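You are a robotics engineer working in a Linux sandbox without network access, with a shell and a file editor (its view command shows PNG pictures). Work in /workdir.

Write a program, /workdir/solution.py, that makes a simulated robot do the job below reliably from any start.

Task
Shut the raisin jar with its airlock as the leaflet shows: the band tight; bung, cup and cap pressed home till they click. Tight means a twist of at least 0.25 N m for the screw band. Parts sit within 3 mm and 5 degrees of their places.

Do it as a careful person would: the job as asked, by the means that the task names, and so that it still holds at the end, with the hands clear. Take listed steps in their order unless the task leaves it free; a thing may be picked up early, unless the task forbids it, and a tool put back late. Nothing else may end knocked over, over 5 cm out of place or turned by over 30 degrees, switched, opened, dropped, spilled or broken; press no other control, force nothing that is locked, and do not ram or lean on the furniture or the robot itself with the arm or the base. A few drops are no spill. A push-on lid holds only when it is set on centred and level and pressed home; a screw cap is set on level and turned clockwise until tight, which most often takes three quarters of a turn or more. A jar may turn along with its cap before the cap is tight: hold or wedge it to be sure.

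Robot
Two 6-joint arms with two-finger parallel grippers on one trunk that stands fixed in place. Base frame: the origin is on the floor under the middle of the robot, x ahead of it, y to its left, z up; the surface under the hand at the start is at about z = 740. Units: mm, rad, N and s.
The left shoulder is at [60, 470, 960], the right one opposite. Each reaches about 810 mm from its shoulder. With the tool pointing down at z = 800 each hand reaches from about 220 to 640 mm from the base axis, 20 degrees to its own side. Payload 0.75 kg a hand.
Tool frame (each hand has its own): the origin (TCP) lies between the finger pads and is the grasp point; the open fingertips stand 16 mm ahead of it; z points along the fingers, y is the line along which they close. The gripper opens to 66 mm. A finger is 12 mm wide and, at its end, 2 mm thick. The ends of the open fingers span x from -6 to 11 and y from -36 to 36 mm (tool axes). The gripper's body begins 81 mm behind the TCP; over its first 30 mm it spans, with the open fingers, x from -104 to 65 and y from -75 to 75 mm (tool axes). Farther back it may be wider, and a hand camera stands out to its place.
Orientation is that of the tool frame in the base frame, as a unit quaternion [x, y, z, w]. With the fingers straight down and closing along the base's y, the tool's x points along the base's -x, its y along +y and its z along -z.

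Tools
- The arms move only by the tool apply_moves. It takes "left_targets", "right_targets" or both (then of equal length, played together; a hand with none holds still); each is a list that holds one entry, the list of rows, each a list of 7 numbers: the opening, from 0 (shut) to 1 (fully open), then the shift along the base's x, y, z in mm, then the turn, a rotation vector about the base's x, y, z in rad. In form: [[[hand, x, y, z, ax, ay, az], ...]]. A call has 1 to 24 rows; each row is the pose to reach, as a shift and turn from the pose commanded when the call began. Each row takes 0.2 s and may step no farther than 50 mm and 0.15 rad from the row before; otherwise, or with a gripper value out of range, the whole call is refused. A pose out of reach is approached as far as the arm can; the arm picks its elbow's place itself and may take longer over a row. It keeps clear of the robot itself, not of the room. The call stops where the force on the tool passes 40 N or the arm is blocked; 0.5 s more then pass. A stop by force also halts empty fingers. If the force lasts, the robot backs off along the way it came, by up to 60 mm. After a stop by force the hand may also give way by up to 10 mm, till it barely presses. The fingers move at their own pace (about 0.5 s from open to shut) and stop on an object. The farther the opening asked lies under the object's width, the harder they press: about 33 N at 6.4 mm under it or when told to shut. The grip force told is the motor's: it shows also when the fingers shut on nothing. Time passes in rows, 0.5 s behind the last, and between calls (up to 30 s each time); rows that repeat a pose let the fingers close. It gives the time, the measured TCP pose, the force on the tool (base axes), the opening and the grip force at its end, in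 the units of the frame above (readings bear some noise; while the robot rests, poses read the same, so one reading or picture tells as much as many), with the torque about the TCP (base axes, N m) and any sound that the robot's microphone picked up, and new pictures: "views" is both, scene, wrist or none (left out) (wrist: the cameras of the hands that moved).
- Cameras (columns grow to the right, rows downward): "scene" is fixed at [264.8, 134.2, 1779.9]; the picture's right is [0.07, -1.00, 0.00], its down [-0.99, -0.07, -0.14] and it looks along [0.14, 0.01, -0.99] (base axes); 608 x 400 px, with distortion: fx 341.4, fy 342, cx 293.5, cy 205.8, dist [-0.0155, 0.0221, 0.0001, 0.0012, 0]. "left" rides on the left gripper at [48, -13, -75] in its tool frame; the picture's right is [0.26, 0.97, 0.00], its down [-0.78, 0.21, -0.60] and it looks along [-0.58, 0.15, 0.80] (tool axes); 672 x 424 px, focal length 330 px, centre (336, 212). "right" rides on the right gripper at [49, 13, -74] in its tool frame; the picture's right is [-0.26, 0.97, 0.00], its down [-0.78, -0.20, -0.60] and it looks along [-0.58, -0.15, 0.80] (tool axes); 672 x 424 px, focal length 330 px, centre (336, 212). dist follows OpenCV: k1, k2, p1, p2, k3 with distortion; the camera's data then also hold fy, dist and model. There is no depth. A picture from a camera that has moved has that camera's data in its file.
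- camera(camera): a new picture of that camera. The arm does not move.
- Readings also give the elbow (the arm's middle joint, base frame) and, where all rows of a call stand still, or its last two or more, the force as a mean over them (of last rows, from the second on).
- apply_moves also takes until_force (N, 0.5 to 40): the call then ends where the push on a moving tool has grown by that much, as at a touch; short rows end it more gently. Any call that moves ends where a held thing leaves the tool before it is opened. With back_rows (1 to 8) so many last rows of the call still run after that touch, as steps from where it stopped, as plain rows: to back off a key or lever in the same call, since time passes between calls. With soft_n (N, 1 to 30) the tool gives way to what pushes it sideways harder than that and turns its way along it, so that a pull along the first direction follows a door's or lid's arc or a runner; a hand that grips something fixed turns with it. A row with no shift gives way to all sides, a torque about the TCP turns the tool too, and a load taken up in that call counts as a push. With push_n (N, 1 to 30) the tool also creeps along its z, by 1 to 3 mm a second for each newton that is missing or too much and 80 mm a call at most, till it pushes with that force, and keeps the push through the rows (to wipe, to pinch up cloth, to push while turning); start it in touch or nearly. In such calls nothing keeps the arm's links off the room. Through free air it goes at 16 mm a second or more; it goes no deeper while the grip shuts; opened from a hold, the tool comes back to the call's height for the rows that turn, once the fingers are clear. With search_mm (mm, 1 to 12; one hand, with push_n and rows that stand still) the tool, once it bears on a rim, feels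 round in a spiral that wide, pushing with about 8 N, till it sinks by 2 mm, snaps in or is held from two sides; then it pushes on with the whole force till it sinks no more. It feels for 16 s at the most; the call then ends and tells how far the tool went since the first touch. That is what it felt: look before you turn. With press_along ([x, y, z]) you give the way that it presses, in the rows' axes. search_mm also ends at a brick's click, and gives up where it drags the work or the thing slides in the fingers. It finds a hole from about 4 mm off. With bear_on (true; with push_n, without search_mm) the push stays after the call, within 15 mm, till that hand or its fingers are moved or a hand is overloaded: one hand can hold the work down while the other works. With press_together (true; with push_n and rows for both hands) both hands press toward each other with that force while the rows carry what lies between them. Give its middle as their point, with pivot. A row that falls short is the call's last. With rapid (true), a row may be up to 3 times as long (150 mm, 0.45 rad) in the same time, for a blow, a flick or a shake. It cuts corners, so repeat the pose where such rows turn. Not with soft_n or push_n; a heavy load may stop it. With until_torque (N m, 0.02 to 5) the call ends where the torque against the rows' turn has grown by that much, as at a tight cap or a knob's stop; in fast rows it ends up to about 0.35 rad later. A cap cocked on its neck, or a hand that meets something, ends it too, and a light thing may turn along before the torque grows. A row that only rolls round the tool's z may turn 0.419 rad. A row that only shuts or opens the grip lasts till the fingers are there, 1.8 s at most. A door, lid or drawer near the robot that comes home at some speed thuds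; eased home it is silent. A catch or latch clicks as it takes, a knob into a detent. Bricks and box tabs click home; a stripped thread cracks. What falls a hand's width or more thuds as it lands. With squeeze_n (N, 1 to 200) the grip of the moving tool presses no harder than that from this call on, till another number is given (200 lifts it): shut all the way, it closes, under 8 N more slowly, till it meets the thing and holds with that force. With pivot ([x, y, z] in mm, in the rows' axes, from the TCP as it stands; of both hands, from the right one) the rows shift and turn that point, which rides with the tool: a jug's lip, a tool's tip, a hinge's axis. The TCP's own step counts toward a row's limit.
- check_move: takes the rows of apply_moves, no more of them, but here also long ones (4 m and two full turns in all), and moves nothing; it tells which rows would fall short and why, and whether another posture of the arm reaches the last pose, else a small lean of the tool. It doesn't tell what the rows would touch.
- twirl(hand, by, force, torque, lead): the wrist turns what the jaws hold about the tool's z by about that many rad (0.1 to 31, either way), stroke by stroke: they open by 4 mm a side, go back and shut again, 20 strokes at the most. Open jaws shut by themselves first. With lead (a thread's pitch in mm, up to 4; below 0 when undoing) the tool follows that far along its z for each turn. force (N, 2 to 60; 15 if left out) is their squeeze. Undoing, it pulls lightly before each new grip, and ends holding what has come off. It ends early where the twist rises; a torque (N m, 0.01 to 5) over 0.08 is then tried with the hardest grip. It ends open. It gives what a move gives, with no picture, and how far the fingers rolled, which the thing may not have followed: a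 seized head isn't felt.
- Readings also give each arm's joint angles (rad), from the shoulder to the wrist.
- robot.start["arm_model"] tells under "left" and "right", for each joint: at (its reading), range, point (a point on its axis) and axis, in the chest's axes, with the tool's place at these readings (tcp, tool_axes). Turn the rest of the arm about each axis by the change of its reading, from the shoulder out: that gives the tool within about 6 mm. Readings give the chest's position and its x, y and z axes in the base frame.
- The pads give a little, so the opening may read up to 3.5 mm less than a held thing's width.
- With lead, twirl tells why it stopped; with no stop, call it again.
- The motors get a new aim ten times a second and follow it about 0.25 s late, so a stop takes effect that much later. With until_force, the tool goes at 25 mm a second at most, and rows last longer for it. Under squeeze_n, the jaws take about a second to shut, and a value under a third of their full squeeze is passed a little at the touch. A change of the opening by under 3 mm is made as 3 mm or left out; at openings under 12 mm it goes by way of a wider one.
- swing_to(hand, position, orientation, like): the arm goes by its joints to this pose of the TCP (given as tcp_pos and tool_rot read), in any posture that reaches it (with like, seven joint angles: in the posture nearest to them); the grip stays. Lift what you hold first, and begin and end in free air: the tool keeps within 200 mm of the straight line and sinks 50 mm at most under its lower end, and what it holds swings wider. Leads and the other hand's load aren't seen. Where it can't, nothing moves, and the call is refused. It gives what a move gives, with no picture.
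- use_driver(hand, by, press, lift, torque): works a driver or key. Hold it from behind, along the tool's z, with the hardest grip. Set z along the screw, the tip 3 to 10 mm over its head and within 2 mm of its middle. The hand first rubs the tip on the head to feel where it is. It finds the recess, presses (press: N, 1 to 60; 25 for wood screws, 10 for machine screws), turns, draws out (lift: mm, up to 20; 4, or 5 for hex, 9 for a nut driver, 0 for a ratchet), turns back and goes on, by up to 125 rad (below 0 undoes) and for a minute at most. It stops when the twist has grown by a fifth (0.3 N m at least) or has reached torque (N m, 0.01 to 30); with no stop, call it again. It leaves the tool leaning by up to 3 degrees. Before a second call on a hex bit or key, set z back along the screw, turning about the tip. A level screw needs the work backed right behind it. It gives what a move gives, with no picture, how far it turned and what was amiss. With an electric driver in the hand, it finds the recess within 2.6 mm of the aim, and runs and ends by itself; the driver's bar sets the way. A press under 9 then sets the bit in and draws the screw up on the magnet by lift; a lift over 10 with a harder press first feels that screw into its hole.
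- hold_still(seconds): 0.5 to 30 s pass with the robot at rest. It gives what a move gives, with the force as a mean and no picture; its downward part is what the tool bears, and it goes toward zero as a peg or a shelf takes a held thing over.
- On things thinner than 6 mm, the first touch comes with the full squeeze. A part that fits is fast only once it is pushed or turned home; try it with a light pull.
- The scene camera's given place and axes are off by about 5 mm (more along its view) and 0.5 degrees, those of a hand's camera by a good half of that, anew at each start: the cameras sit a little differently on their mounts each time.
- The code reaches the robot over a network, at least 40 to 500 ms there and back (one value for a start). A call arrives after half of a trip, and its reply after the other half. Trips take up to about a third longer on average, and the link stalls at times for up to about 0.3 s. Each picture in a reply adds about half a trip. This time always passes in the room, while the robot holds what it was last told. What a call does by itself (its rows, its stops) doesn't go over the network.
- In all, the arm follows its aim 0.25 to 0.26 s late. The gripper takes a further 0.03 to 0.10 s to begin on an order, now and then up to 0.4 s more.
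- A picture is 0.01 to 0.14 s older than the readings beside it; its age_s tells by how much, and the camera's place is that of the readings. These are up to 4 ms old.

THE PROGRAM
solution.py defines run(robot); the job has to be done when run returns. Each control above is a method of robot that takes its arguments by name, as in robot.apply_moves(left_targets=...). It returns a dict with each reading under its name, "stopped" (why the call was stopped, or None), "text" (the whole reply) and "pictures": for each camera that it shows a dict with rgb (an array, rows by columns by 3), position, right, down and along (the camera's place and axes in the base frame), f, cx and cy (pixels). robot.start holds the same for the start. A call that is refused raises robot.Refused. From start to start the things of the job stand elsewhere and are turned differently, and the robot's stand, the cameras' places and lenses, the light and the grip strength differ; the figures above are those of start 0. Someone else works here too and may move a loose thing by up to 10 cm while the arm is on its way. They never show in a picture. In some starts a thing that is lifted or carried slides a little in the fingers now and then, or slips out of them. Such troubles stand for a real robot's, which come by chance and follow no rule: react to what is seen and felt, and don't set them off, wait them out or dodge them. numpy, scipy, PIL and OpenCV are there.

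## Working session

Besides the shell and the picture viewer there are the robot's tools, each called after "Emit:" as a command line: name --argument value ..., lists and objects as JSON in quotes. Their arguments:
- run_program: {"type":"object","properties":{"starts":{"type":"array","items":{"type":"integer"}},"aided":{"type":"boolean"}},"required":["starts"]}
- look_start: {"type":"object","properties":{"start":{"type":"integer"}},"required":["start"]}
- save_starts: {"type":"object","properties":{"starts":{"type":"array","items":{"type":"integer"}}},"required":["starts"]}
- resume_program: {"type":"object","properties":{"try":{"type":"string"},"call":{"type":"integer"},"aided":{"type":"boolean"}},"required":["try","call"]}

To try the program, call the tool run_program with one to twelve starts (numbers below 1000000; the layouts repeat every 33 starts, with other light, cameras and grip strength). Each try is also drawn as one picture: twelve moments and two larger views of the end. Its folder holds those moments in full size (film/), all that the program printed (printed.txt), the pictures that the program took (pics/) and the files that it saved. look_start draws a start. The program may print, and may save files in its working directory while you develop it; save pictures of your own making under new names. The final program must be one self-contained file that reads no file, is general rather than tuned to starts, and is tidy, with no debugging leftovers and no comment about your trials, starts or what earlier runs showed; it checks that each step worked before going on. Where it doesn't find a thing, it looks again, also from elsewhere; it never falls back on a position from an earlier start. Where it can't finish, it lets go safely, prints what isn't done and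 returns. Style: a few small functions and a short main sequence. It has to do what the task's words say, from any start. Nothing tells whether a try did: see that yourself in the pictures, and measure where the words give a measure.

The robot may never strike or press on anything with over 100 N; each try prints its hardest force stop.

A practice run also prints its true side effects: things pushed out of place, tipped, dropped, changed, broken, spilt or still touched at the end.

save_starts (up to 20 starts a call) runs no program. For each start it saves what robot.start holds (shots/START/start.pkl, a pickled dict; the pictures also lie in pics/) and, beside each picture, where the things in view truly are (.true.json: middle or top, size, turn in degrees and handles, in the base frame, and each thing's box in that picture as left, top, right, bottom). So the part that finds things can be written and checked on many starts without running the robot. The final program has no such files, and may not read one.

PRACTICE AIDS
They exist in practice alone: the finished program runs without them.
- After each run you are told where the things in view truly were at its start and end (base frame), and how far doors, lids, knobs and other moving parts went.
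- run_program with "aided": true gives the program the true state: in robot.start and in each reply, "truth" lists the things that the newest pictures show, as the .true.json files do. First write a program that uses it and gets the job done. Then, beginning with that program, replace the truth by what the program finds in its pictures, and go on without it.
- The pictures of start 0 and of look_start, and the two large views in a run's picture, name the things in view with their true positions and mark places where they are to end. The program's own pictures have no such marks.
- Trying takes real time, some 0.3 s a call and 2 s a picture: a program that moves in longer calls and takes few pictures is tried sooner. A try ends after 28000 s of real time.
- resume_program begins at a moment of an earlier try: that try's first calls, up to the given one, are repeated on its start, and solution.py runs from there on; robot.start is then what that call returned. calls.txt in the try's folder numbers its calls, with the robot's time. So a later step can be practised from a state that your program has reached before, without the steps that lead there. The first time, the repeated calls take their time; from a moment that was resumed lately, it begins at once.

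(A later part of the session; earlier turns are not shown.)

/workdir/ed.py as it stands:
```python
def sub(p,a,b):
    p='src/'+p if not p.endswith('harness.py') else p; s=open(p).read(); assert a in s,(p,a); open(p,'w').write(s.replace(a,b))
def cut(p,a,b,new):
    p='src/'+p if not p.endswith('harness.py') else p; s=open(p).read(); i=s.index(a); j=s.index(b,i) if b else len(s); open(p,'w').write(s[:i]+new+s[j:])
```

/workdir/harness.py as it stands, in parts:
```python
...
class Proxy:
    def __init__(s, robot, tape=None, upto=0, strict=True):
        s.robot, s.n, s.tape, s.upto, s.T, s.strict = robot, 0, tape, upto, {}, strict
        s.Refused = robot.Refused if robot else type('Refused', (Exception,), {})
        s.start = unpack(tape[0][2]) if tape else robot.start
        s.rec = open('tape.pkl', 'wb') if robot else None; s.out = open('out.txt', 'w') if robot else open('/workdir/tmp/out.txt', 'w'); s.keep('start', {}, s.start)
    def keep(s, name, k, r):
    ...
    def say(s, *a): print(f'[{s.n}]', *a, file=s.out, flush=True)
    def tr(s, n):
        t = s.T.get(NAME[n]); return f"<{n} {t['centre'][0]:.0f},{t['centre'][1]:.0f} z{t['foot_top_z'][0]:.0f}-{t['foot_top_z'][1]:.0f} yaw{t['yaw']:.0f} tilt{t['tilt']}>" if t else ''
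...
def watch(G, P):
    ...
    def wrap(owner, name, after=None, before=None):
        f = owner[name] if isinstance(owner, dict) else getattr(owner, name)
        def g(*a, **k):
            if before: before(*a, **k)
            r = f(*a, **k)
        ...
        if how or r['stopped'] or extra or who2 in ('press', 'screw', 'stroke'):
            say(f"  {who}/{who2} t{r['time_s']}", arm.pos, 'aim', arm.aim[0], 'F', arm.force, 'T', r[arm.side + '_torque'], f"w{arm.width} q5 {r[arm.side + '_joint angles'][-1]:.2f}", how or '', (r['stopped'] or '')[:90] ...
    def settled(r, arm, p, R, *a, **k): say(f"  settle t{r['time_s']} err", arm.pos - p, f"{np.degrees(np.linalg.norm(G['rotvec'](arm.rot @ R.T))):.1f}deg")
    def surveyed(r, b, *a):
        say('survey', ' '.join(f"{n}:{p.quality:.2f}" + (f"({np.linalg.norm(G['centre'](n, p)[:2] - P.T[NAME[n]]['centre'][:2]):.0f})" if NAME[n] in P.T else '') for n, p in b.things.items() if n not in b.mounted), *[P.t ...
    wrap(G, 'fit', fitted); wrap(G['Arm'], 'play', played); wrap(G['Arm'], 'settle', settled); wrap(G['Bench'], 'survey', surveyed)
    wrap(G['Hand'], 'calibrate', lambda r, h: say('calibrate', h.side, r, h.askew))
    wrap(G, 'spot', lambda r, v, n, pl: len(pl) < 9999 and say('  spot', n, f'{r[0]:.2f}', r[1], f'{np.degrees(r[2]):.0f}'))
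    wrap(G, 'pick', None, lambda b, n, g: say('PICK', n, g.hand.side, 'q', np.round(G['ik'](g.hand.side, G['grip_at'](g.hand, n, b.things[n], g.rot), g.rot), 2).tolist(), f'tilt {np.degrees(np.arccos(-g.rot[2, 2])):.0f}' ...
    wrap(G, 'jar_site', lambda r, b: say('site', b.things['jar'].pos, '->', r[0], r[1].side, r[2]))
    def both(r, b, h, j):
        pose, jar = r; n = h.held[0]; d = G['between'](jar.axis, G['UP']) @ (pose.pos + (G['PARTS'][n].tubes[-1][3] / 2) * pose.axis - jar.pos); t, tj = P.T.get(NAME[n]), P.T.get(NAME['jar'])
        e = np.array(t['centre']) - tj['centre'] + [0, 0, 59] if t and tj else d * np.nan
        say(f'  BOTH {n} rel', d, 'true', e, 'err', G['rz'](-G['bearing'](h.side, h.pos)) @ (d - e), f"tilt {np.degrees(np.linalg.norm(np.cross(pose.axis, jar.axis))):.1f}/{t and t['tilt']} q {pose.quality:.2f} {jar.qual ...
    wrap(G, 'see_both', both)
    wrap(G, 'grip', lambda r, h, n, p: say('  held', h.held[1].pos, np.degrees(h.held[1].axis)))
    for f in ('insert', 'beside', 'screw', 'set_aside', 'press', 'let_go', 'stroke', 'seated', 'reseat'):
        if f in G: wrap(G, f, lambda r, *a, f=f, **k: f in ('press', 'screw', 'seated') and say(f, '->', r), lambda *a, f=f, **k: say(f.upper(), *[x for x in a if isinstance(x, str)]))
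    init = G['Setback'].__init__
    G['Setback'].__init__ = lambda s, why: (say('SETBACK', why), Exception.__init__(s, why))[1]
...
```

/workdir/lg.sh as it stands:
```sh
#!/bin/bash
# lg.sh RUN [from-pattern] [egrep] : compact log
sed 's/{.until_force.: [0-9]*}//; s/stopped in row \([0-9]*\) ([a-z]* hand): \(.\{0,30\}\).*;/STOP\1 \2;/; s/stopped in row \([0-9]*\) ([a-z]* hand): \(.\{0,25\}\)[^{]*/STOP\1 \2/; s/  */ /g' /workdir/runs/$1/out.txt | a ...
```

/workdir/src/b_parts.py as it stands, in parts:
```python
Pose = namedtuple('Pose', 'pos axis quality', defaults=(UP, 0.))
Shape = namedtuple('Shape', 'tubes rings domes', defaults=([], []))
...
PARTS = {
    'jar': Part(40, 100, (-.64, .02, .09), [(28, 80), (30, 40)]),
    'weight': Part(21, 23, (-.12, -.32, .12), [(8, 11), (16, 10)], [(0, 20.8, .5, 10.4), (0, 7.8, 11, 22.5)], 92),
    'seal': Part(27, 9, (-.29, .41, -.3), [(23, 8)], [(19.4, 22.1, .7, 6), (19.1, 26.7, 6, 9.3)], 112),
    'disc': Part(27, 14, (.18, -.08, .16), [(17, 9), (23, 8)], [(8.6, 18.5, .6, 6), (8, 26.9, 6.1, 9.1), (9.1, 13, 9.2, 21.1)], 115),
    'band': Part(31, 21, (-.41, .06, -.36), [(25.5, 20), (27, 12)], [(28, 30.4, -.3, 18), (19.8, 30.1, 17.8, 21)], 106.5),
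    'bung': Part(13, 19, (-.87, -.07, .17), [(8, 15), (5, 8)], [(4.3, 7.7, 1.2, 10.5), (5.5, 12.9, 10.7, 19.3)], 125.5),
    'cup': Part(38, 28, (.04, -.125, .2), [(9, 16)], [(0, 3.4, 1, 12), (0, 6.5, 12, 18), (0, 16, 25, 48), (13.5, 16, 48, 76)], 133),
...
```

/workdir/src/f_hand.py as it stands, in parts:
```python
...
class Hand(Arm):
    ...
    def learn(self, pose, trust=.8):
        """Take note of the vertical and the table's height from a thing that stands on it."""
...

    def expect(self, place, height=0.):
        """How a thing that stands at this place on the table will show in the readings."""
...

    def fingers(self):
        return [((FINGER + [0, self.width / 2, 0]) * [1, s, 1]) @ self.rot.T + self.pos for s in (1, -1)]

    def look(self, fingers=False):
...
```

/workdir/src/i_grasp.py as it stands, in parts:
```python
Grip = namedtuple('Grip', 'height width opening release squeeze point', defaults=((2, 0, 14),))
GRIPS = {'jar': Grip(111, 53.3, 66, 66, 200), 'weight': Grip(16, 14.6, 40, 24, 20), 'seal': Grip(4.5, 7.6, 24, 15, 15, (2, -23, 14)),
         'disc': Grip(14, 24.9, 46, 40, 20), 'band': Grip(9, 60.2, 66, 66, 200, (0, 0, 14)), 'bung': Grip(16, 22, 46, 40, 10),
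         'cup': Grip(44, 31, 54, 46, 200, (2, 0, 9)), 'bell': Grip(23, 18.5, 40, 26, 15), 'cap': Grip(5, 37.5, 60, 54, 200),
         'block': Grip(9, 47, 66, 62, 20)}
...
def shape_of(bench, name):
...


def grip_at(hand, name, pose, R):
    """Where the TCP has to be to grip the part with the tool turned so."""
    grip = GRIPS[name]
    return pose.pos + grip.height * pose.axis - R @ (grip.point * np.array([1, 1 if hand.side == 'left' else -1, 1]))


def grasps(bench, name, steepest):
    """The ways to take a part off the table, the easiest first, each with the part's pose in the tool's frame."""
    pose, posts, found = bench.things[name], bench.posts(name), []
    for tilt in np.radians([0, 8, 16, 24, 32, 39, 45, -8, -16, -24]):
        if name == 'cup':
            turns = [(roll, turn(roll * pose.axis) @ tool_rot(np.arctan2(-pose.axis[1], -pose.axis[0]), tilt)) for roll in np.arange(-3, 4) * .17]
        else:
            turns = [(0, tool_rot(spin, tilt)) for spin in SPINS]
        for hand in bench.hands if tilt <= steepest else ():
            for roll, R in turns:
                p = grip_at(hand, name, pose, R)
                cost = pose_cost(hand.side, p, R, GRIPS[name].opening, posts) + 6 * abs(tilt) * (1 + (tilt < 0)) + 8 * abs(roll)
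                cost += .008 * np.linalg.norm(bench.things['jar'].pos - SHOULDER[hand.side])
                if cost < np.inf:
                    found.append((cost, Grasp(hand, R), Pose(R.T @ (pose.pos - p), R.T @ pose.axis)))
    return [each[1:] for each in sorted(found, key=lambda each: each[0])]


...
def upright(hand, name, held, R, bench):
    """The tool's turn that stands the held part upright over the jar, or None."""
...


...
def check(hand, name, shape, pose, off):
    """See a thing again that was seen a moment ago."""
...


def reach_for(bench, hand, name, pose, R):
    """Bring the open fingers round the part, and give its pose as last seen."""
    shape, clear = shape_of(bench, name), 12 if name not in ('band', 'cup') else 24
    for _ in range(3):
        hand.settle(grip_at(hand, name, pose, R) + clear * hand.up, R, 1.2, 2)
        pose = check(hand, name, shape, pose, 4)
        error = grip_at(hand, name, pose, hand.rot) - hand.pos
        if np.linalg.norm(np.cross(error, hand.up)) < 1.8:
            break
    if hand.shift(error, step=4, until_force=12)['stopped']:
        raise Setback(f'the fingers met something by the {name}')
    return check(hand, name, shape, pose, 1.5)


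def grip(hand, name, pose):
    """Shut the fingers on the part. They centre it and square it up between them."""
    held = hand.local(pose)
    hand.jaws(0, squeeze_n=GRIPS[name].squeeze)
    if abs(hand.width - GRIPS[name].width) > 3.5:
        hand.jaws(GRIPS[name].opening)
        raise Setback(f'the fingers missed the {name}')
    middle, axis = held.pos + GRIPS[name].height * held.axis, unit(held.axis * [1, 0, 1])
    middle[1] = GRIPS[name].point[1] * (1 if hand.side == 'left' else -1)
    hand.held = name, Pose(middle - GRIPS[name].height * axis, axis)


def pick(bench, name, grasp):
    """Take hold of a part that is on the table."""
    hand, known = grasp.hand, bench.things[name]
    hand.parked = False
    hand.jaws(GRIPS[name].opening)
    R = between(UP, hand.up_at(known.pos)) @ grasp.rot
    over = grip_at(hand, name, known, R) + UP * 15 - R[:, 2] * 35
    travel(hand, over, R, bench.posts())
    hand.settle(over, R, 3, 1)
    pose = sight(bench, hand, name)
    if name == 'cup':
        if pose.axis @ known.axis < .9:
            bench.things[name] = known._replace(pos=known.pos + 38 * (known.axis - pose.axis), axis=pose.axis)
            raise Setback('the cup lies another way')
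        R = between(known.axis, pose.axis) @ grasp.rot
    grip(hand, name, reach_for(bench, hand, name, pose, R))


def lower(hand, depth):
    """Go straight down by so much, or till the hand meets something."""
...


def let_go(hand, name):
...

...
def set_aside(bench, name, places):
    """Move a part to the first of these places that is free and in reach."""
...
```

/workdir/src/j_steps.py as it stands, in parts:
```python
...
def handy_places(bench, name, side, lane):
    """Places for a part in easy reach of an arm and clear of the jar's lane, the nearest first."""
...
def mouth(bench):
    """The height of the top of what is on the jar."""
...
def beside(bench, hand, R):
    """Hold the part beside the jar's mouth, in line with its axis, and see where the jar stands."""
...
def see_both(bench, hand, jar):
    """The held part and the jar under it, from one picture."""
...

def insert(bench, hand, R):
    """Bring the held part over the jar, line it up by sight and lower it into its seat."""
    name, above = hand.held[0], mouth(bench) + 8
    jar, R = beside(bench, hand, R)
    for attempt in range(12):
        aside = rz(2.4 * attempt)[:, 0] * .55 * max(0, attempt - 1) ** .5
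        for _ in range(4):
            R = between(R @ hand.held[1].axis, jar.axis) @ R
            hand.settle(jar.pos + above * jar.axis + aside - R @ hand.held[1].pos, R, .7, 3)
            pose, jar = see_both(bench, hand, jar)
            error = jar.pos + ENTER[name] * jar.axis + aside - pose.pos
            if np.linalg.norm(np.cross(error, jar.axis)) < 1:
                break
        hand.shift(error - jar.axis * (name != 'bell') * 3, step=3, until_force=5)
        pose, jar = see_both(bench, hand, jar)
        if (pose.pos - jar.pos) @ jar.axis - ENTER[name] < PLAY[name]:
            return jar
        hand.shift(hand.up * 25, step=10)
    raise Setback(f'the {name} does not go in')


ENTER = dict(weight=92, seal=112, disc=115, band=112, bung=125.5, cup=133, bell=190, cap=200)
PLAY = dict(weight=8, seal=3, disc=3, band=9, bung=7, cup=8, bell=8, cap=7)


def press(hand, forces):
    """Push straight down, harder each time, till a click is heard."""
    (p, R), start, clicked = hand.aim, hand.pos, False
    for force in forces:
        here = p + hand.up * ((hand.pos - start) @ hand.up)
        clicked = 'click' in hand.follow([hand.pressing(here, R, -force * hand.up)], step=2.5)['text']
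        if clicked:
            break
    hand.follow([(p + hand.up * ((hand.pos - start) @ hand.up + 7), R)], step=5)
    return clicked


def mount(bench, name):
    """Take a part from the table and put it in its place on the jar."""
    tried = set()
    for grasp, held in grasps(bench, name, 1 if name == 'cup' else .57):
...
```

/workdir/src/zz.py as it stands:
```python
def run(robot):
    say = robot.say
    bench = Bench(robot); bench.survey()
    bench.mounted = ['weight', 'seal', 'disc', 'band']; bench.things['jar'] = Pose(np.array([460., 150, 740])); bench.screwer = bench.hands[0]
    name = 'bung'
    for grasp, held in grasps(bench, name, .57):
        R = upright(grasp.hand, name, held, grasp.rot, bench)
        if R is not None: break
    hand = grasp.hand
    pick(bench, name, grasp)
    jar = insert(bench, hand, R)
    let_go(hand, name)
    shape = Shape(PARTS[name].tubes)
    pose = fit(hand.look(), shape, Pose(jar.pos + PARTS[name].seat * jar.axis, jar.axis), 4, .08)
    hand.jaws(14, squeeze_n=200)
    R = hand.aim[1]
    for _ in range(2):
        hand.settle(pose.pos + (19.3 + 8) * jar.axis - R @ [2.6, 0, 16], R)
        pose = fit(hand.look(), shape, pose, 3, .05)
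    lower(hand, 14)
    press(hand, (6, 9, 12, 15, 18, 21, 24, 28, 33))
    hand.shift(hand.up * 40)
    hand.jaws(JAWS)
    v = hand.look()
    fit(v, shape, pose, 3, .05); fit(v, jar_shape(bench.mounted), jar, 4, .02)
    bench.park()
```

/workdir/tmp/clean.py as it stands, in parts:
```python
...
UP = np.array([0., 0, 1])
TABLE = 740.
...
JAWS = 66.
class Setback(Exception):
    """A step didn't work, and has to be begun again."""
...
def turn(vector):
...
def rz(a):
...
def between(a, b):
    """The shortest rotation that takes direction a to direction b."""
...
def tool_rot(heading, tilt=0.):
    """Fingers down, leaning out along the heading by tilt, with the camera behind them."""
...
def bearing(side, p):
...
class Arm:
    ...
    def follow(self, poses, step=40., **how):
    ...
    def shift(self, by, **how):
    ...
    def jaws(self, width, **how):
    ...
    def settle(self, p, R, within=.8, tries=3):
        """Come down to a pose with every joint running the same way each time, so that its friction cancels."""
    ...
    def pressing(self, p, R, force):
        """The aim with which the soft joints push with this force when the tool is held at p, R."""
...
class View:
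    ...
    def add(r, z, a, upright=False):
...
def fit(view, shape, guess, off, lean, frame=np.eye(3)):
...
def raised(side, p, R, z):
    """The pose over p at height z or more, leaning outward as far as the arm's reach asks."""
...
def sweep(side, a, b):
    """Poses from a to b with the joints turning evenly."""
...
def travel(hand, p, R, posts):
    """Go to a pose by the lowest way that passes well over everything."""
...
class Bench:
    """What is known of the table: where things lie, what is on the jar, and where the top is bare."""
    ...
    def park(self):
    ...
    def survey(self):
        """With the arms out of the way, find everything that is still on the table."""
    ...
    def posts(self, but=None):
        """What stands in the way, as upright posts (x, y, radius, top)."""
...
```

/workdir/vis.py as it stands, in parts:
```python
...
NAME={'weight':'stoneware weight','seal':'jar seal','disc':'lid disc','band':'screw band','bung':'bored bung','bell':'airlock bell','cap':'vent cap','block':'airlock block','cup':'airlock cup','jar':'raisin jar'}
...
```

```bash
cd /workdir && W=250 ./lg.sh 022_start0 . "calib|PICK|BOTH|SETBACK|press|Trace|Error|END|fit|shift|held|jaws"
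```

```text
[2] calibrate left True [-0.9 0.7 -2.1]
[4] calibrate right True [-0.6 -1. -7. ]
[5] PICK bung left q [-1.07, 0.91, 1.29, 0.0, 0.94, -0.02] tilt 0
[10] fit bung r15 [287. 55.4 738.5] d [-6. 8.4 -1.5] ax [-0.2 -0.1] q0.65 <bung 283,54 z740-759 yaw-125 tilt0>
[13] fit bung r4 [284.5 54.5 738. ] d [-2.4 -0.9 -0.6] ax [-0.4 -0.1] q0.62 <bung 283,54 z740-759 yaw-125 tilt0>
[15] fit bung r4 [284.7 54.1 738.1] d [ 0.1 -0.5 0.1] ax [-0.5 -0.2] q0.63 <bung 283,54 z740-759 yaw-125 tilt0>
[16] follow/shift t622.5 [285.4 55.5 765.1] aim [289.7 50.9 771.3] F [-2. 4.9 2.3] T [0.02, 0.1, 0.08] w46.1 q5 0.03 
[17] fit bung r1.5 [284. 54.1 737.9] d [-0.7 0. -0.1] ax [-0.7 -0.3] q0.60 <bung 283,54 z740-759 yaw-125 tilt0>
[18] jaws/grip t625.6 [285.7 55.4 764.8] aim [289.7 50.9 771.3] F [-3. 4.2 1.6] T [0.06, 0.02, 0.02] w20.4 q5 0.02 {'squeeze_n': 10} 
[18] held [-1. 0. 27.1] [ 0.8 -0. -57.3]
[22] fit bung r4.0 [422.7 114.2 901.2] d [-0. -0. -0.8] ax [ 0.4 -0.2] q0.19 <bung 421,115 z902-923 yaw-114 tilt4>
[22] fit jar r15 [464.4 148.6 859.1] d [ 4.4 -1.4 1.1] ax [-1.1 -0.4] q0.34 <jar 460,150 z740-858 yaw88 tilt0>
[24] fit bung r1.0 [426.8 111. 890.7] d [-0.1 -0.1 -0.1] ax [-1.2 -0.5] q0.20 <bung 425,112 z891-911 yaw-114 tilt2>
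[24] fit jar r4 [464.2 148.4 859.4] d [-0.2 -0.2 0.3] ax [-1.2 -0.4] q0.31 <jar 460,150 z740-858 yaw88 tilt0>
[28] fit bung r1.0 [462.9 146.3 885.6] d [ 0. 0.2 -0.1] ax [-1.1 -0.4] q0.50 <bung 462,147 z886-906 yaw-114 tilt2>
[28] fit jar r3 [463. 150.4 858.3] d [-1.1 2.1 -1.1] ax [-1.7 -0.4] q0.28 <jar 460,150 z740-858 yaw88 tilt0>
[28] BOTH bung rel [ 0.8 -3.9 155. ] true [ 2. -3. 156.] err [-0.4 -1.5 -1. ] tilt 0.6/2 q 0.50 0.28 z 913.6
[31] fit bung r1.0 [461.9 150.8 884.5] d [ 0. 0. -0.] ax [-1.7 -0.3] q0.48 <bung 460,151 z885-905 yaw-114 tilt2>
[31] fit jar r3 [462.3 151. 858.2] d [-0.8 0.6 -0.1] ax [-1.8 -0.8] q0.29 <jar 460,150 z740-858 yaw88 tilt0>
[31] BOTH bung rel [ 0.5 0.2 153.9] true [ 0. 1. 155.] err [ 0.8 -0.3 -1.1] tilt 0.5/2 q 0.48 0.29 z 912.6
[32] follow/shift t648.7 [461. 150.1 894.6] aim [461. 150.1 894.6] F [-3.4 3.3 0.4] T [-0.06, -0.12, -0.04] w24.2 q5 -0.10 STOP8 the force on the tool changed ; the commanded pose now lies on the row's line, as far along as the tool got"}
[33] fit bung r1.0 [462.1 149.5 866.8] d [0. 0. 0.] ax [-1.6 -0.2] q0.51 <bung 461,150 z868-887 yaw-114 tilt1>
[33] fit jar r3 [461.9 150. 857.7] d [-0.4 -1. -0.6] ax [-2. -1.] q0.30 <jar 460,150 z740-858 yaw88 tilt0>
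[33] BOTH bung rel [ 0.6 -0.2 136.8] true [ 1. 0. 137.] err [-0.2 -0.4 -0.2] tilt 0.9/1 q 0.51 0.30 z 894.9
[36] fit bung r4 [463.3 151.5 866.8] d [1.7 1.6 1.6] ax [-1.9 -1.5] q0.70 <bung 460,150 z868-887 yaw-113 tilt0>
[37] jaws/run t653.6 [458.9 149.9 945. ] aim [459.9 149.5 954.6] F [-0.7 -0.2 -3.9] T [-0.06, -0.11, -0.05] w14.1 q5 -0.10 {'squeeze_n': 200} 
[41] fit bung r3 [462.2 150.6 866.8] d [-1.1 -0.9 0. ] ax [-1.8 -1.6] q0.64 <bung 460,150 z868-887 yaw-113 tilt0>
[44] fit bung r3 [462.2 150.6 866.9] d [-0. -0. 0.1] ax [-1.6 -1.6] q0.64 <bung 460,150 z868-887 yaw-113 tilt0>
[45] follow/shift t664.9 [463. 148. 901.8] aim [463. 148. 901.8] F [-4.3 3.9 -0.9] T [-0.05, -0.1, -0.02] w14.1 q5 -0.09 STOP5 the force on the tool changed ; the commanded pose now lies on the row's line, as far along as the tool got"}
[46] follow/press t666.5 [462.9 148.2 901.6] aim [460.5 150.3 891.9] F [-3.6 2.3 4.8] T [-0.04, -0.11, -0.01] w14.1 q5 -0.09 
[47] follow/press t667.8 [462.9 148.3 901.4] aim [459.2 151.4 886.7] F [-3.3 2.7 9.8] T [-0.1, 0.0, 0.02] w14.1 q5 -0.09 
[48] follow/press t669.1 [462.5 148.7 901.3] aim [457.9 152.7 881.6] F [-2.7 2.3 11.5] T [0.03, -0.03, 0.09] w14.1 q5 -0.09 
[49] follow/press t670.4 [462.7 148.6 901.2] aim [456.5 153.9 876.7] F [ 2.8 -1.5 18.7] T [0.03, 0.22, 0.02] w14.1 q5 -0.09 
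[50] follow/press t671.7 [462.5 148.7 901. ] aim [455.1 155.2 871.7] F [ 4.6 -3.3 20.1] T [0.0, 0.12, 0.03] w14.1 q5 -0.09 
[51] follow/press t673.0 [462.8 148.2 900.4] aim [453.6 156.5 866.7] F [ 5.7 -4.3 24.2] T [0.13, 0.18, 0.06] w14.1 q5 -0.09 {'heard': 'snap'}
[52] follow/press t674.3 [462.8 148.2 900.4] aim [452.1 157.8 861.4] F [ 4.5 -4.5 28.7] T [0.22, -0.02, 0.1] w14.1 q5 -0.09 
[53] follow/press t675.6 [462.8 148.3 900.3] aim [450. 159.7 855. ] F [ 2.1 -2.1 31.8] T [0.02, -0.05, 0.05] w14.1 q5 -0.09 
[54] follow/press t677.1 [462.9 148.4 900.3] aim [447.4 162. 847.1] F [ 2.7 -1.4 37.5] T [0.21, -0.05, 0.1] w14.0 q5 -0.09 
[55] follow/press t680.4 [460.7 149.5 902.9] aim [462.9 147.9 907.3] F [-3.8 3.5 -3.5] T [-0.02, -0.08, -0.03] w14.1 q5 -0.09 
[55] press -> False
[58] fit bung r3 [462.9 151.5 866.2] d [ 0.7 0.9 -0.7] ax [-1.8 -1.7] q0.73 <bung 460,150 z867-886 yaw-113 tilt0>
[58] fit jar r4 [463.2 151.6 855.8] d [ 1.3 1.6 -1.9] ax [-2.2 -1.5] q0.36 <jar 460,150 z740-858 yaw88 tilt0>
[60] END <weight 461,150 z832-855 yaw-172 tilt0> <seal 460,150 z852-861 yaw-26 tilt0> <disc 460,150 z855-876 yaw-163 tilt0> <band 460,150 z846-867 yaw84 tilt0> <bung 460,150 z867-886 yaw-113 tilt0> <bell 602,130 z740-770 yaw21 tilt0> <cap 349,0 z740-
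```

```bash
cd /workdir && rm src/zz.py
python3 - <<'E'
from ed import *
sub('b_parts.py',"(5.5, 12.9, 10.7, 19.3)], 125.5)","(5.5, 12.9, 10.7, 19.3)], 126.5)")
cut('i_grasp.py',"def grip_at","def grasps",'''def grip_at(hand, grip, pose, R):
    """Where the TCP has to be to grip a part so, with the tool turned so."""
    return pose.pos + grip.height * pose.axis - R @ (grip.point * np.array([1, 1 if hand.side == 'left' else -1, 1]))


''')
sub('i_grasp.py',"p = grip_at(hand, name, pose, R)","p = grip_at(hand, GRIPS[name], pose, R)")
sub('i_grasp.py',"over = grip_at(hand, name, known, R)","over = grip_at(hand, GRIPS[name], known, R)")
cut('i_grasp.py',"def reach_for","def grip(",'''def reach_for(bench, hand, name, grip, pose, R, clear=12):
    """Bring the open fingers round the part, and give its pose as last seen."""
    shape = shape_of(bench, name)
    for _ in range(3):
        hand.settle(grip_at(hand, grip, pose, R) + clear * hand.up, R, 1.2, 2)
        pose = check(hand, name, shape, pose, 4)
        error = grip_at(hand, grip, pose, hand.rot) - hand.pos
        if np.linalg.norm(np.cross(error, hand.up)) < 1.8:
            break
    if hand.shift(error, step=4, until_force=12)['stopped']:
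        raise Setback(f'the fingers met something by the {name}')
    return check(hand, name, shape, pose, 1.5)


''')
sub('i_grasp.py',"grip(hand, name, reach_for(bench, hand, name, pose, R))","grip(hand, name, reach_for(bench, hand, name, GRIPS[name], pose, R, 24 if name in ('band', 'cup') else 12))")
sub('harness.py',"G['grip_at'](g.hand, n,","G['grip_at'](g.hand, G['GRIPS'][n],")
cut('j_steps.py',"def insert","XXXX" and None,'''def insert(bench, hand, R):
    """Bring the held part over the jar, line it up by sight and lower it into its seat."""
    name, above = hand.held[0], mouth(bench) + 8
    jar, R = beside(bench, hand, R)
    for attempt in range(12):
        aside = rz(2.4 * attempt)[:, 0] * .55 * max(0, attempt - 1) ** .5
        for _ in range(4):
            R = between(R @ hand.held[1].axis, jar.axis) @ R
            hand.settle(jar.pos + above * jar.axis + aside - R @ hand.held[1].pos, R, .7, 3)
            pose, jar = see_both(bench, hand, jar)
            error = jar.pos + ENTER[name] * jar.axis + aside - pose.pos
            if np.linalg.norm(np.cross(error, jar.axis)) < 1:
                break
        hand.shift(error - jar.axis * (name != 'bell') * 3, step=3, until_force=5)
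        pose, jar = see_both(bench, hand, jar)
        if (pose.pos - jar.pos) @ jar.axis - ENTER[name] < PLAY[name]:
            return jar
        hand.shift(hand.up * 25, step=10)
    raise Setback(f'the {name} does not go in')


ENTER = dict(weight=92, seal=112, disc=115, band=112, bung=127, cup=133, bell=190, cap=200)
PLAY = dict(weight=8, seal=10, disc=10, band=9, bung=5, cup=6, bell=8, cap=7)


def press(hand, forces):
    """Push straight down, harder each time, till something snaps in."""
    (p, R), start, clicked = hand.aim, hand.pos, False
    for force in forces:
        here = p + hand.up * ((hand.pos - start) @ hand.up)
        clicked = clicks(hand.follow([hand.pressing(here, R, -force * hand.up)], step=2.5))
        if clicked:
            break
    hand.follow([(p + hand.up * ((hand.pos - start) @ hand.up + 7), R)], step=5)
    return clicked


def clicks(reply):
    return any(sound in str(reply.get('heard')) for sound in ('snap', 'click'))


def mount(bench, name):
    """Take a part from the table and put it in its place on the jar."""
    tried = set()
    for grasp, held in grasps(bench, name, 1 if name == 'cup' else .57):
        kind = grasp.hand.side, *held.axis.round(2)
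        R = None if kind in tried else upright(grasp.hand, name, held, grasp.rot, bench)
        tried.add(kind)
        if R is not None:
            break
    else:
        return set_aside(bench, name, handy_places(bench, name, bench.screwer.side, (bench.things['jar'].pos,) * 2))
    hand = grasp.hand
    pick(bench, name, grasp)
    insert(bench, hand, R)
    if name == 'band':
        press(hand, (10,))
    let_go(hand, name)
    bench.mounted.append(name)
    return True


def look_down(bench, name, roll):
    """See the jar's topmost part from straight above: its pose, and the tool's turn."""
    hand, part = bench.screwer, PARTS[name]
    top = part.seat + part.tubes[-1][3]
    pose = hand.expect(bench.things['jar'].pos, top)
    R = between(UP, pose.axis) @ tool_rot(bearing(hand.side, pose.pos)) @ rz(roll)
    over, R = raised(hand.side, pose.pos + (top + 46) * pose.axis, R, 0)
    if np.linalg.norm(hand.pos - over) > 60:
        travel(hand, over, R, bench.posts())
    hand.parked = False
    hand.follow(sweep(hand.side, hand.aim, (over + UP * 15, R)))
    hand.settle(over, R, 3, 1)
    pose = fit(hand.look(), Shape(part.tubes), Pose(pose.pos + part.seat * pose.axis, pose.axis), (15, 15, 7), .06)
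    if pose.quality < .22:
        raise Setback(f'the {name} is not to be seen on the jar')
    return pose, R


def true_up(bench, name):
    """Centre the seal or the disc by shutting the fingers round it and the jar's neck, which is as wide, from two sides."""
    hand = bench.screwer
    hand.jaws(JAWS)
    for attempt in range(4):
        pose, R = look_down(bench, name, 0)
        if attempt and np.linalg.norm(np.cross(pose.axis, hand.up)) < .06:
            return True
        reach_for(bench, hand, name, Grip(110 - PARTS[name].seat, 0, 0, 0, 0, (0, 0, 14)), pose, R, 26)
        for roll in (0, 1.57):
            hand.follow([(hand.aim[0], R @ rz(roll))])
            hand.jaws(0, squeeze_n=12)
            hand.jaws(JAWS)
            hand.look()
        hand.shift(hand.up * 45, step=12)
    raise Setback(f'the {name} does not lie level')


def stroke(hand):
    """Turn the gripped band clockwise, pressing the jar on the table: how far it went, and whether it is tight."""
    (p, R), start, tight = hand.aim, hand.pos, False
    p1, R1 = hand.pressing(p, R, -22 * hand.up)
    hand.follow([(p1, R1)], step=3)
    for turned in np.arange(1, 10) * .6:
        reply = hand.follow([(p1 - hand.up * .6 * turned, R1 @ rz(turned))], how=0)
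        tight = -hand.rot[:, 2] @ reply[hand.side + '_torque'] > .42
        if tight or (start - hand.pos) @ hand.up > 10:
            break
    hand.follow([(p + hand.up * ((hand.pos - start) @ hand.up + 7), R @ rz(turned - .03))], step=5)
    return turned, tight


def screw(bench):
    """Turn the band till it is tight, and still is when gripped anew."""
    hand, total = bench.screwer, 0
    hand.jaws(JAWS)
    for _ in range(7):
        band, R = look_down(bench, 'band', -2.7)
        hand.learn(Pose(band.pos - 109 * band.axis, band.axis))
        grip(hand, 'band', reach_for(bench, hand, 'band', GRIPS['band'], band, between(-R[:, 2], hand.up) @ R, 24))
        turned, tight = stroke(hand)
        let_go(hand, 'band')
        total += turned
        if tight and turned < 1:
            return True
    raise Setback('the band does not get tight')


def press_home(bench, name):
    """Press the topmost part down with the fingertips till it clicks."""
    hand, top = bench.screwer, PARTS[name].tubes[-1][3]
    hand.jaws(TIPS[name], squeeze_n=200)
    pose, R = look_down(bench, name, 0)
    reach_for(bench, hand, name, Grip(top + 4, 0, 0, 0, 0, (2.6, 0, 16)), pose, R, 6)
    lower(hand, 14)
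    clicked = press(hand, (8, 13, 18, 22, 26, 29, 32))
    hand.shift(hand.up * 40, step=12)
    if not clicked:
        raise Setback(f'the {name} does not click')
    return True


TIPS = dict(bung=14, cup=16, cap=22)
STEPS = [(bring_jar,), (mount, 'weight'), (mount, 'seal'), (true_up, 'seal'), (mount, 'disc'), (true_up, 'disc'), (mount, 'band'), (screw,),
         (mount, 'bung'), (press_home, 'bung'), (mount, 'cup'), (press_home, 'cup'), (mount, 'bell'), (mount, 'cap'), (press_home, 'cap')]


def run(robot):
    bench = Bench(robot)
    for step, *names in STEPS:
        for _ in range(3):
            try:
                bench.survey()
                if step(bench, *names):
                    break
            except Setback as why:
                print(why)
                if any(hand.held for hand in bench.hands):
                    return
        else:
            return
    bench.park()
''')
sub('j_steps.py',", how=0)",")")
sub('j_steps.py',"""        if attempt and""","""        if attempt and""")
sub('j_steps.py',"    insert(bench, hand, R)\n","    jar = insert(bench, hand, R)\n    bench.things['jar'] = Pose(hand.true(jar.pos + 118 * jar.axis))\n")
sub('f_hand.py',"    def fingers(self):",'''    def true(self, p):
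        """The place on the table under a point in the readings."""
        return np.r_[p[:2], TABLE]

    def fingers(self):''')
sub('j_steps.py',"    return pose, R\n\n\ndef true_up","    bench.things['jar'] = Pose(hand.true(pose.pos))\n    return pose, R\n\n\ndef true_up")
sub('harness.py',"        s.rec = open(","""        s.resumed = robot and not tape and 'left' not in (s.start.get('pictures') or {})
        if s.resumed:
            pics = {k: robot.camera(camera=k) for k in ('left', 'right', 'scene')}; s.start = robot.hold_still(seconds=.5)
            s.start['pictures'] = {k: r['pictures'][k] for k, r in pics.items()}; s.start['truth'] = [t for r in pics.values() for t in r.get('truth') or []]
        s.rec = open(""")
sub('harness.py',"    init = G['Setback']","""    def preload(r, b, robot):
        jar = np.array(P.T[NAME['jar']]['centre']); on = [n for n in ('weight', 'seal', 'disc', 'band', 'bung', 'cup', 'bell', 'cap') if NAME[n] not in P.T or P.T[NAME[n]]['centre'][2] > 825]
        b.mounted = on; b.things['jar'] = G['Pose'](np.r_[jar[:2], 740]); b.screwer = min(b.hands, key=lambda h: G['distance'](h.side, jar))
        last = max(i for i, s in enumerate(G['STEPS']) if s[1:] == (on[-1],)) + (on[-1] == 'band' and P.T[NAME['band']]['foot_top_z'][0] < 848) if on else 0
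        G['STEPS'][:] = G['STEPS'][last + 1 - int(os.path.exists('/workdir/tmp/back') and open('/workdir/tmp/back').read()):]; say('PRELOAD', on)
    if P.resumed or 'left_joint angles' in P.start and P.start['time_s'] > 20: wrap(G['Bench'], '__init__', preload)
    def looked(r, b, n, roll): say(f'  DOWN {n} tilt {np.degrees(np.linalg.norm(np.cross(r[0].axis, b.screwer.up))):.1f} q{r[0].quality:.2f} z{r[0].pos[2] - b.screwer.floor:.1f}', P.tr(n), P.tr('jar'))
    wrap(G, 'look_down', looked)
    wrap(G['Hand'], 'look', lambda r, h, *a, **k: sys._getframe(2).f_code.co_name == 'true_up' and say('  SHUT', P.tr(sys._getframe(2).f_locals['name']), P.tr('jar')))
    init = G['Setback']""")
sub('harness.py',"'stroke', 'seated', 'reseat')","'stroke', 'true_up', 'press_home')")
sub('harness.py',"f in ('press', 'screw', 'seated')","f in ('press', 'screw', 'stroke')")
sub('harness.py',"    init = G['Setback']","    G['STEPS'][:] = [(G[s[0].__name__], *s[1:]) for s in G['STEPS']]\n    init = G['Setback']")
E
sed -i 's/PICK|BOTH|SETBACK|press|screw|Trace|Error|END|site|SET_/PICK|BOTH|SETBACK|press -|stroke -|DOWN|SHUT|Trace|Error|END|site|SET_/' lg.sh; ./build.sh dev; python3 -c "import solution"
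```

```text
(no output)
```

Emit:
run_program --starts '[0,3,5,6]' --aided true

```text
start 0: the program ran to its end; ended at 617 s after 357 calls; force stops 0; side effects: none; picture: runs/023_start0/film.png
truly, at the start (base frame, mm): raisin jar middle [509.0, 94.0, 799.0], turned 101.0 degrees; stoneware weight middle [362.0, 124.0, 752.0], turned -160.0 degrees; jar seal middle [485.0, 224.0, 745.0], turned 19.0 degrees; lid disc middle [282.0, 154.0, 750.0], turned -154.0 degrees; airlock bell middle [602.0, 130.0, 755.0], turned 21.0 degrees; screw band middle [438.0, -36.0, 750.0], turned -87.0 degrees; bored bung middle [283.0, 54.0, 749.0], turned -125.0 degrees; airlock cup middle [618.0, -35.0, 756.0], turned -40.0 degrees; vent cap middle [349.0, 0.0, 746.0], turned 78.0 degrees; airlock block middle [540.0, -70.0, 750.0], turned -90.0 degrees; dried starter pack middle [335.0, 375.0, 748.0], turned -4.0 degrees; salt pack middle [445.0, 375.0, 748.0], turned 5.0 degrees; malt tin middle [545.0, 380.0, 748.0], turned -90.0 degrees; brown mailer right inner wall middle [401.0, 479.0, 741.0], turned to -0.0 degrees (shut 90.0, open 0.0); brown mailer right wall top middle [401.0, 512.0, 741.0], turned to -0.0 degrees (shut 90.0, open 0.0)
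truly, at the end (base frame, mm): raisin jar middle [439.0, 137.0, 799.0], turned 53.0 degrees; lid disc middle [439.0, 137.0, 866.0], turned 167.0 degrees; airlock bell middle [602.0, 130.0, 755.0], turned 21.0 degrees; screw band middle [439.0, 137.0, 857.0], turned 52.0 degrees; bored bung middle [439.0, 137.0, 876.0], turned -123.0 degrees; airlock cup middle [618.0, -35.0, 756.0], turned -40.0 degrees; vent cap middle [349.0, 0.0, 746.0], turned 78.0 degrees; brown mailer right front ear middle [320.0, 558.0, 741.0], turned to -0.0 degrees (shut 90.0, open 0.0); brown mailer right outer wall middle [401.0, 546.0, 741.0], turned to -0.0 degrees (shut 90.0, open 0.0); brown mailer right wall top middle [401.0, 512.0, 741.0], turned to -0.0 degrees (shut 90.0, open 0.0); brown mailer front wall middle [319.0, 670.0, 741.0], turned to 0.0 degrees (shut 90.0, open 0.0); brown mailer right inner wall middle [401.0, 479.0, 741.0], turned to -0.0 degrees (shut 90.0, open 0.0); brown mailer middle [401.0, 670.0, 741.0], turned -90.0 degrees; dried starter pack middle [335.0, 375.0, 748.0], turned -4.0 degrees; mill deck middle [490.0, -493.0, 758.0], turned -90.0 degrees; brown mailer right back ear middle [482.0, 558.0, 741.0], turned to 0.0 degrees (shut 90.0, open 0.0)
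truly, parts that move: brown mailer right inner wall turns from 90 (shut) to 0 (open) degrees: -0 at the start, -0 to -0 on the way, -0 at the end; brown mailer right wall top turns from 90 (shut) to 0 (open) degrees: -0 at the start, -0 to -0 on the way, -0 at the end; brown mailer right front ear turns from 90 (shut) to 0 (open) degrees: -0 at the start, -0 to -0 on the way, -0 at the end; brown mailer right outer wall turns from 90 (shut) to 0 (open) degrees: -0 at the start, -0 to -0 on the way, -0 at the end; brown mailer front wall turns from 90 (shut) to 0 (open) degrees: 0 at the start, 0 to 0 on the way, 0 at the end; brown mailer right back ear turns from 90 (shut) to 0 (open) degrees: 0 at the start, 0 to 0 on the way, 0 at the end
there is no room for the cup
there is no room for the cup
there is no room for the cup

start 3: the program ran to its end; ended at 733 s after 391 calls; force stops 0; side effects: none; picture: runs/023_start3/film.png
truly, at the start (base frame, mm): raisin jar middle [404.0, -46.0, 799.0], turned 1.0 degrees; stoneware weight middle [355.0, 179.0, 752.0], turned 122.0 degrees; jar seal middle [431.0, 90.0, 745.0], turned 4.0 degrees; lid disc middle [341.0, 95.0, 750.0], turned -16.0 degrees; airlock bell middle [318.0, -72.0, 755.0], turned -106.0 degrees; screw band middle [321.0, -152.0, 750.0], turned 81.0 degrees; bored bung middle [303.0, 12.0, 749.0], turned 176.0 degrees; airlock cup middle [501.0, -195.0, 756.0], turned -54.0 degrees; vent cap middle [552.0, 19.0, 746.0], turned -99.0 degrees; airlock block middle [490.0, -120.0, 750.0], turned -90.0 degrees; dried starter pack middle [285.0, 325.0, 748.0], turned -4.0 degrees; salt pack middle [395.0, 325.0, 748.0], turned 5.0 degrees; malt tin middle [495.0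, 330.0, 748.0], turned -90.0 degrees; leaflet middle [717.0, 22.0, 873.0], turned -93.0 degrees
truly, at the end (base frame, mm): raisin jar middle [395.0, -57.0, 799.0], turned -61.0 degrees; stoneware weight middle [396.0, -57.0, 844.0], turned 33.0 degrees; jar seal middle [395.0, -56.0, 857.0], turned -83.0 degrees; lid disc middle [395.0, -56.0, 866.0], turned -112.0 degrees; airlock bell middle [318.0, -72.0, 755.0], turned -106.0 degrees; screw band middle [395.0, -57.0, 857.0], turned 119.0 degrees; bored bung middle [395.0, -56.0, 876.0], turned -153.0 degrees; airlock cup middle [501.0, -195.0, 756.0], turned -54.0 degrees; vent cap middle [552.0, 19.0, 746.0], turned -99.0 degrees; airlock block middle [490.0, -120.0, 750.0], turned -90.0 degrees; leaflet middle [717.0, 22.0, 873.0], turned -93.0 degrees; brown mailer right front ear middle [270.0, 508.0, 741.0], turned to -0.0 degrees (shut 90.0, open 0.0); brown mailer front wall middle [269.0, 620.0, 741.0], turned to 0.0 degrees (shut 90.0, open 0.0); brown mailer middle [351.0, 620.0, 741.0], turned -90.0 degrees; brown mailer right outer wall middle [351.0, 496.0, 741.0], turned to -0.0 degrees (shut 90.0, open 0.0); brown mailer right wall top middle [351.0, 462.0, 741.0], turned to -0.0 degrees (shut 90.0, open 0.0)
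truly, parts that move: brown mailer right front ear turns from 90 (shut) to 0 (open) degrees: -0 at the start, -0 to -0 on the way, -0 at the end; brown mailer front wall turns from 90 (shut) to 0 (open) degrees: 0 at the start, 0 to 0 on the way, 0 at the end; brown mailer right outer wall turns from 90 (shut) to 0 (open) degrees: -0 at the start, -0 to -0 on the way, -0 at the end; brown mailer right wall top turns from 90 (shut) to 0 (open) degrees: -0 at the start, -0 to -0 on the way, -0 at the end; brown mailer right inner wall turns from 90 (shut) to 0 (open) degrees: -0 at the start, -0 to -0 on the way, -0 at the end; brown mailer right back ear turns from 90 (shut) to 0 (open) degrees: 0 at the start, 0 to 0 on the way, 0 at the end
the fingers met something by the disc
the cup lies another way
the cup lies another way
the cup lies another way

start 5: the program ran to its end; ended at 940 s after 452 calls; force stops 0; side effects: none; picture: runs/023_start5/film.png
truly, at the start (base frame, mm): raisin jar middle [520.0, -1.0, 799.0], turned -25.0 degrees; stoneware weight middle [303.0, 13.0, 752.0], turned -163.0 degrees; jar seal middle [416.0, -37.0, 745.0], turned 164.0 degrees; lid disc middle [607.0, 128.0, 750.0], turned -77.0 degrees; airlock bell middle [358.0, -267.0, 755.0], turned 19.0 degrees; screw band middle [364.0, -149.0, 750.0], turned -142.0 degrees; bored bung middle [289.0, -152.0, 749.0], turned 156.0 degrees; airlock cup middle [621.0, -160.0, 756.0], turned 87.0 degrees; vent cap middle [478.0, 106.0, 746.0], turned -93.0 degrees; dried starter pack middle [335.0, 225.0, 748.0], turned -4.0 degrees; salt pack middle [445.0, 225.0, 748.0], turned 5.0 degrees; brown mailer right inner wall middle [401.0, 329.0, 741.0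], turned to -0.0 degrees (shut 90.0, open 0.0); airlock block middle [540.0, -220.0, 750.0], turned -90.0 degrees; brown mailer right wall top middle [401.0, 362.0, 741.0], turned to -0.0 degrees (shut 90.0, open 0.0)
truly, at the end (base frame, mm): raisin jar middle [368.0, 85.0, 799.0], turned -70.0 degrees; lid disc middle [368.0, 85.0, 866.0], turned -141.0 degrees; airlock bell middle [358.0, -267.0, 755.0], turned 19.0 degrees; screw band middle [368.0, 85.0, 857.0], turned -1.0 degrees; bored bung middle [368.0, 85.0, 876.0], turned 176.0 degrees; airlock cup middle [368.0, 85.0, 909.0], turned -138.0 degrees; vent cap middle [478.0, 106.0, 746.0], turned -93.0 degrees; airlock block middle [540.0, -220.0, 750.0], turned -90.0 degrees; brown mailer front wall middle [319.0, 520.0, 741.0], turned to 0.0 degrees (shut 90.0, open 0.0); brown mailer left front ear middle [320.0, 633.0, 741.0], turned to -0.0 degrees (shut 90.0, open 0.0); brown mailer middle [401.0, 520.0, 741.0], turned -90.0 degrees; brown mailer left outer wall middle [401.0, 644.0, 741.0], turned to -0.0 degrees (shut 90.0, open 0.0); brown mailer right front ear middle [320.0, 408.0, 741.0], turned to -0.0 degrees (shut 90.0, open 0.0); brown mailer left wall top middle [401.0, 678.0, 741.0], turned to -0.0 degrees (shut 90.0, open 0.0); brown mailer left inner wall middle [401.0, 711.0, 741.0], turned to -0.0 degrees (shut 90.0, open 0.0); brown mailer back wall middle [483.0, 520.0, 741.0], turned to -0.0 degrees (shut 90.0, open 0.0)
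truly, parts that move: brown mailer right inner wall turns from 90 (shut) to 0 (open) degrees: -0 at the start, -0 to -0 on the way, -0 at the end; brown mailer right wall top turns from 90 (shut) to 0 (open) degrees: -0 at the start, -0 to -0 on the way, -0 at the end; brown mailer front wall turns from 90 (shut) to 0 (open) degrees: 0 at the start, 0 to 0 on the way, 0 at the end; brown mailer left front ear turns from 90 (shut) to 0 (open) degrees: -0 at the start, -0 to -0 on the way, -0 at the end; brown mailer left outer wall turns from 90 (shut) to 0 (open) degrees: -0 at the start, -0 to -0 on the way, -0 at the end; brown mailer right front ear turns from 90 (shut) to 0 (open) degrees: -0 at the start, -0 to -0 on the way, -0 at the end; brown mailer left wall top turns from 90 (shut) to 0 (open) degrees: -0 at the start, -0 to -0 on the way, -0 at the end; brown mailer left inner wall turns from 90 (shut) to 0 (open) degrees: -0 at the start, -0 to -0 on the way, -0 at the end
the bell is not where it was
the bell is not where it was
the bell is not where it was

start 6: the program ran to its end; ended at 617 s after 374 calls; force stops 0; side effects: none; picture: runs/023_start6/film.png
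truly, at the start (base frame, mm): raisin jar middle [486.0, 119.0, 799.0], turned -158.0 degrees; stoneware weight middle [404.0, 302.0, 752.0], turned 63.0 degrees; jar seal middle [485.0, 244.0, 745.0], turned -38.0 degrees; lid disc middle [601.0, 131.0, 750.0], turned -8.0 degrees; airlock bell middle [341.0, -88.0, 755.0], turned 160.0 degrees; screw band middle [423.0, -131.0, 750.0], turned 96.0 degrees; bored bung middle [414.0, 200.0, 749.0], turned -176.0 degrees; airlock cup middle [561.0, 17.0, 756.0], turned -28.0 degrees; vent cap middle [340.0, 58.0, 746.0], turned 57.0 degrees; dried starter pack middle [385.0, 375.0, 748.0], turned -4.0 degrees; airlock block middle [590.0, -70.0, 750.0], turned -90.0 degrees; salt pack middle [495.0, 375.0, 748.0], turned 5.0 degrees
truly, at the end (base frame, mm): raisin jar middle [485.0, 129.0, 799.0], turned 160.0 degrees; stoneware weight middle [487.0, 129.0, 844.0], turned 2.0 degrees; lid disc middle [485.0, 129.0, 866.0], turned -7.0 degrees; airlock bell middle [341.0, -88.0, 755.0], turned 160.0 degrees; screw band middle [485.0, 129.0, 857.0], turned -127.0 degrees; bored bung middle [485.0, 129.0, 876.0], turned 145.0 degrees; airlock cup middle [561.0, 17.0, 756.0], turned -28.0 degrees; vent cap middle [340.0, 58.0, 746.0], turned 57.0 degrees; airlock block middle [590.0, -70.0, 750.0], turned -90.0 degrees; leaflet middle [796.0, 139.0, 873.0], turned -97.0 degrees; brown mailer right front ear middle [370.0, 558.0, 741.0], turned to -0.0 degrees (shut 90.0, open 0.0); brown mailer right outer wall middle [451.0, 546.0, 741.0], turned to -0.0 degrees (shut 90.0, open 0.0); brown mailer right wall top middle [451.0, 512.0, 741.0], turned to -0.0 degrees (shut 90.0, open 0.0); brown mailer right inner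 wall middle [451.0, 479.0, 741.0], turned to -0.0 degrees (shut 90.0, open 0.0); dried starter pack middle [385.0, 375.0, 748.0], turned -4.0 degrees; brown mailer middle [451.0, 670.0, 741.0], turned -90.0 degrees
truly, parts that move: brown mailer right front ear turns from 90 (shut) to 0 (open) degrees: -0 at the start, -0 to -0 on the way, -0 at the end; brown mailer front wall turns from 90 (shut) to 0 (open) degrees: 0 at the start, 0 to 0 on the way, 0 at the end; brown mailer right outer wall turns from 90 (shut) to 0 (open) degrees: -0 at the start, -0 to -0 on the way, -0 at the end; brown mailer right wall top turns from 90 (shut) to 0 (open) degrees: -0 at the start, -0 to -0 on the way, -0 at the end; brown mailer right inner wall turns from 90 (shut) to 0 (open) degrees: -0 at the start, -0 to -0 on the way, -0 at the end; brown mailer right back ear turns from 90 (shut) to 0 (open) degrees: 0 at the start, 0 to 0 on the way, 0 at the end
the cup lies another way
the cup lies another way
the cup lies another way
```

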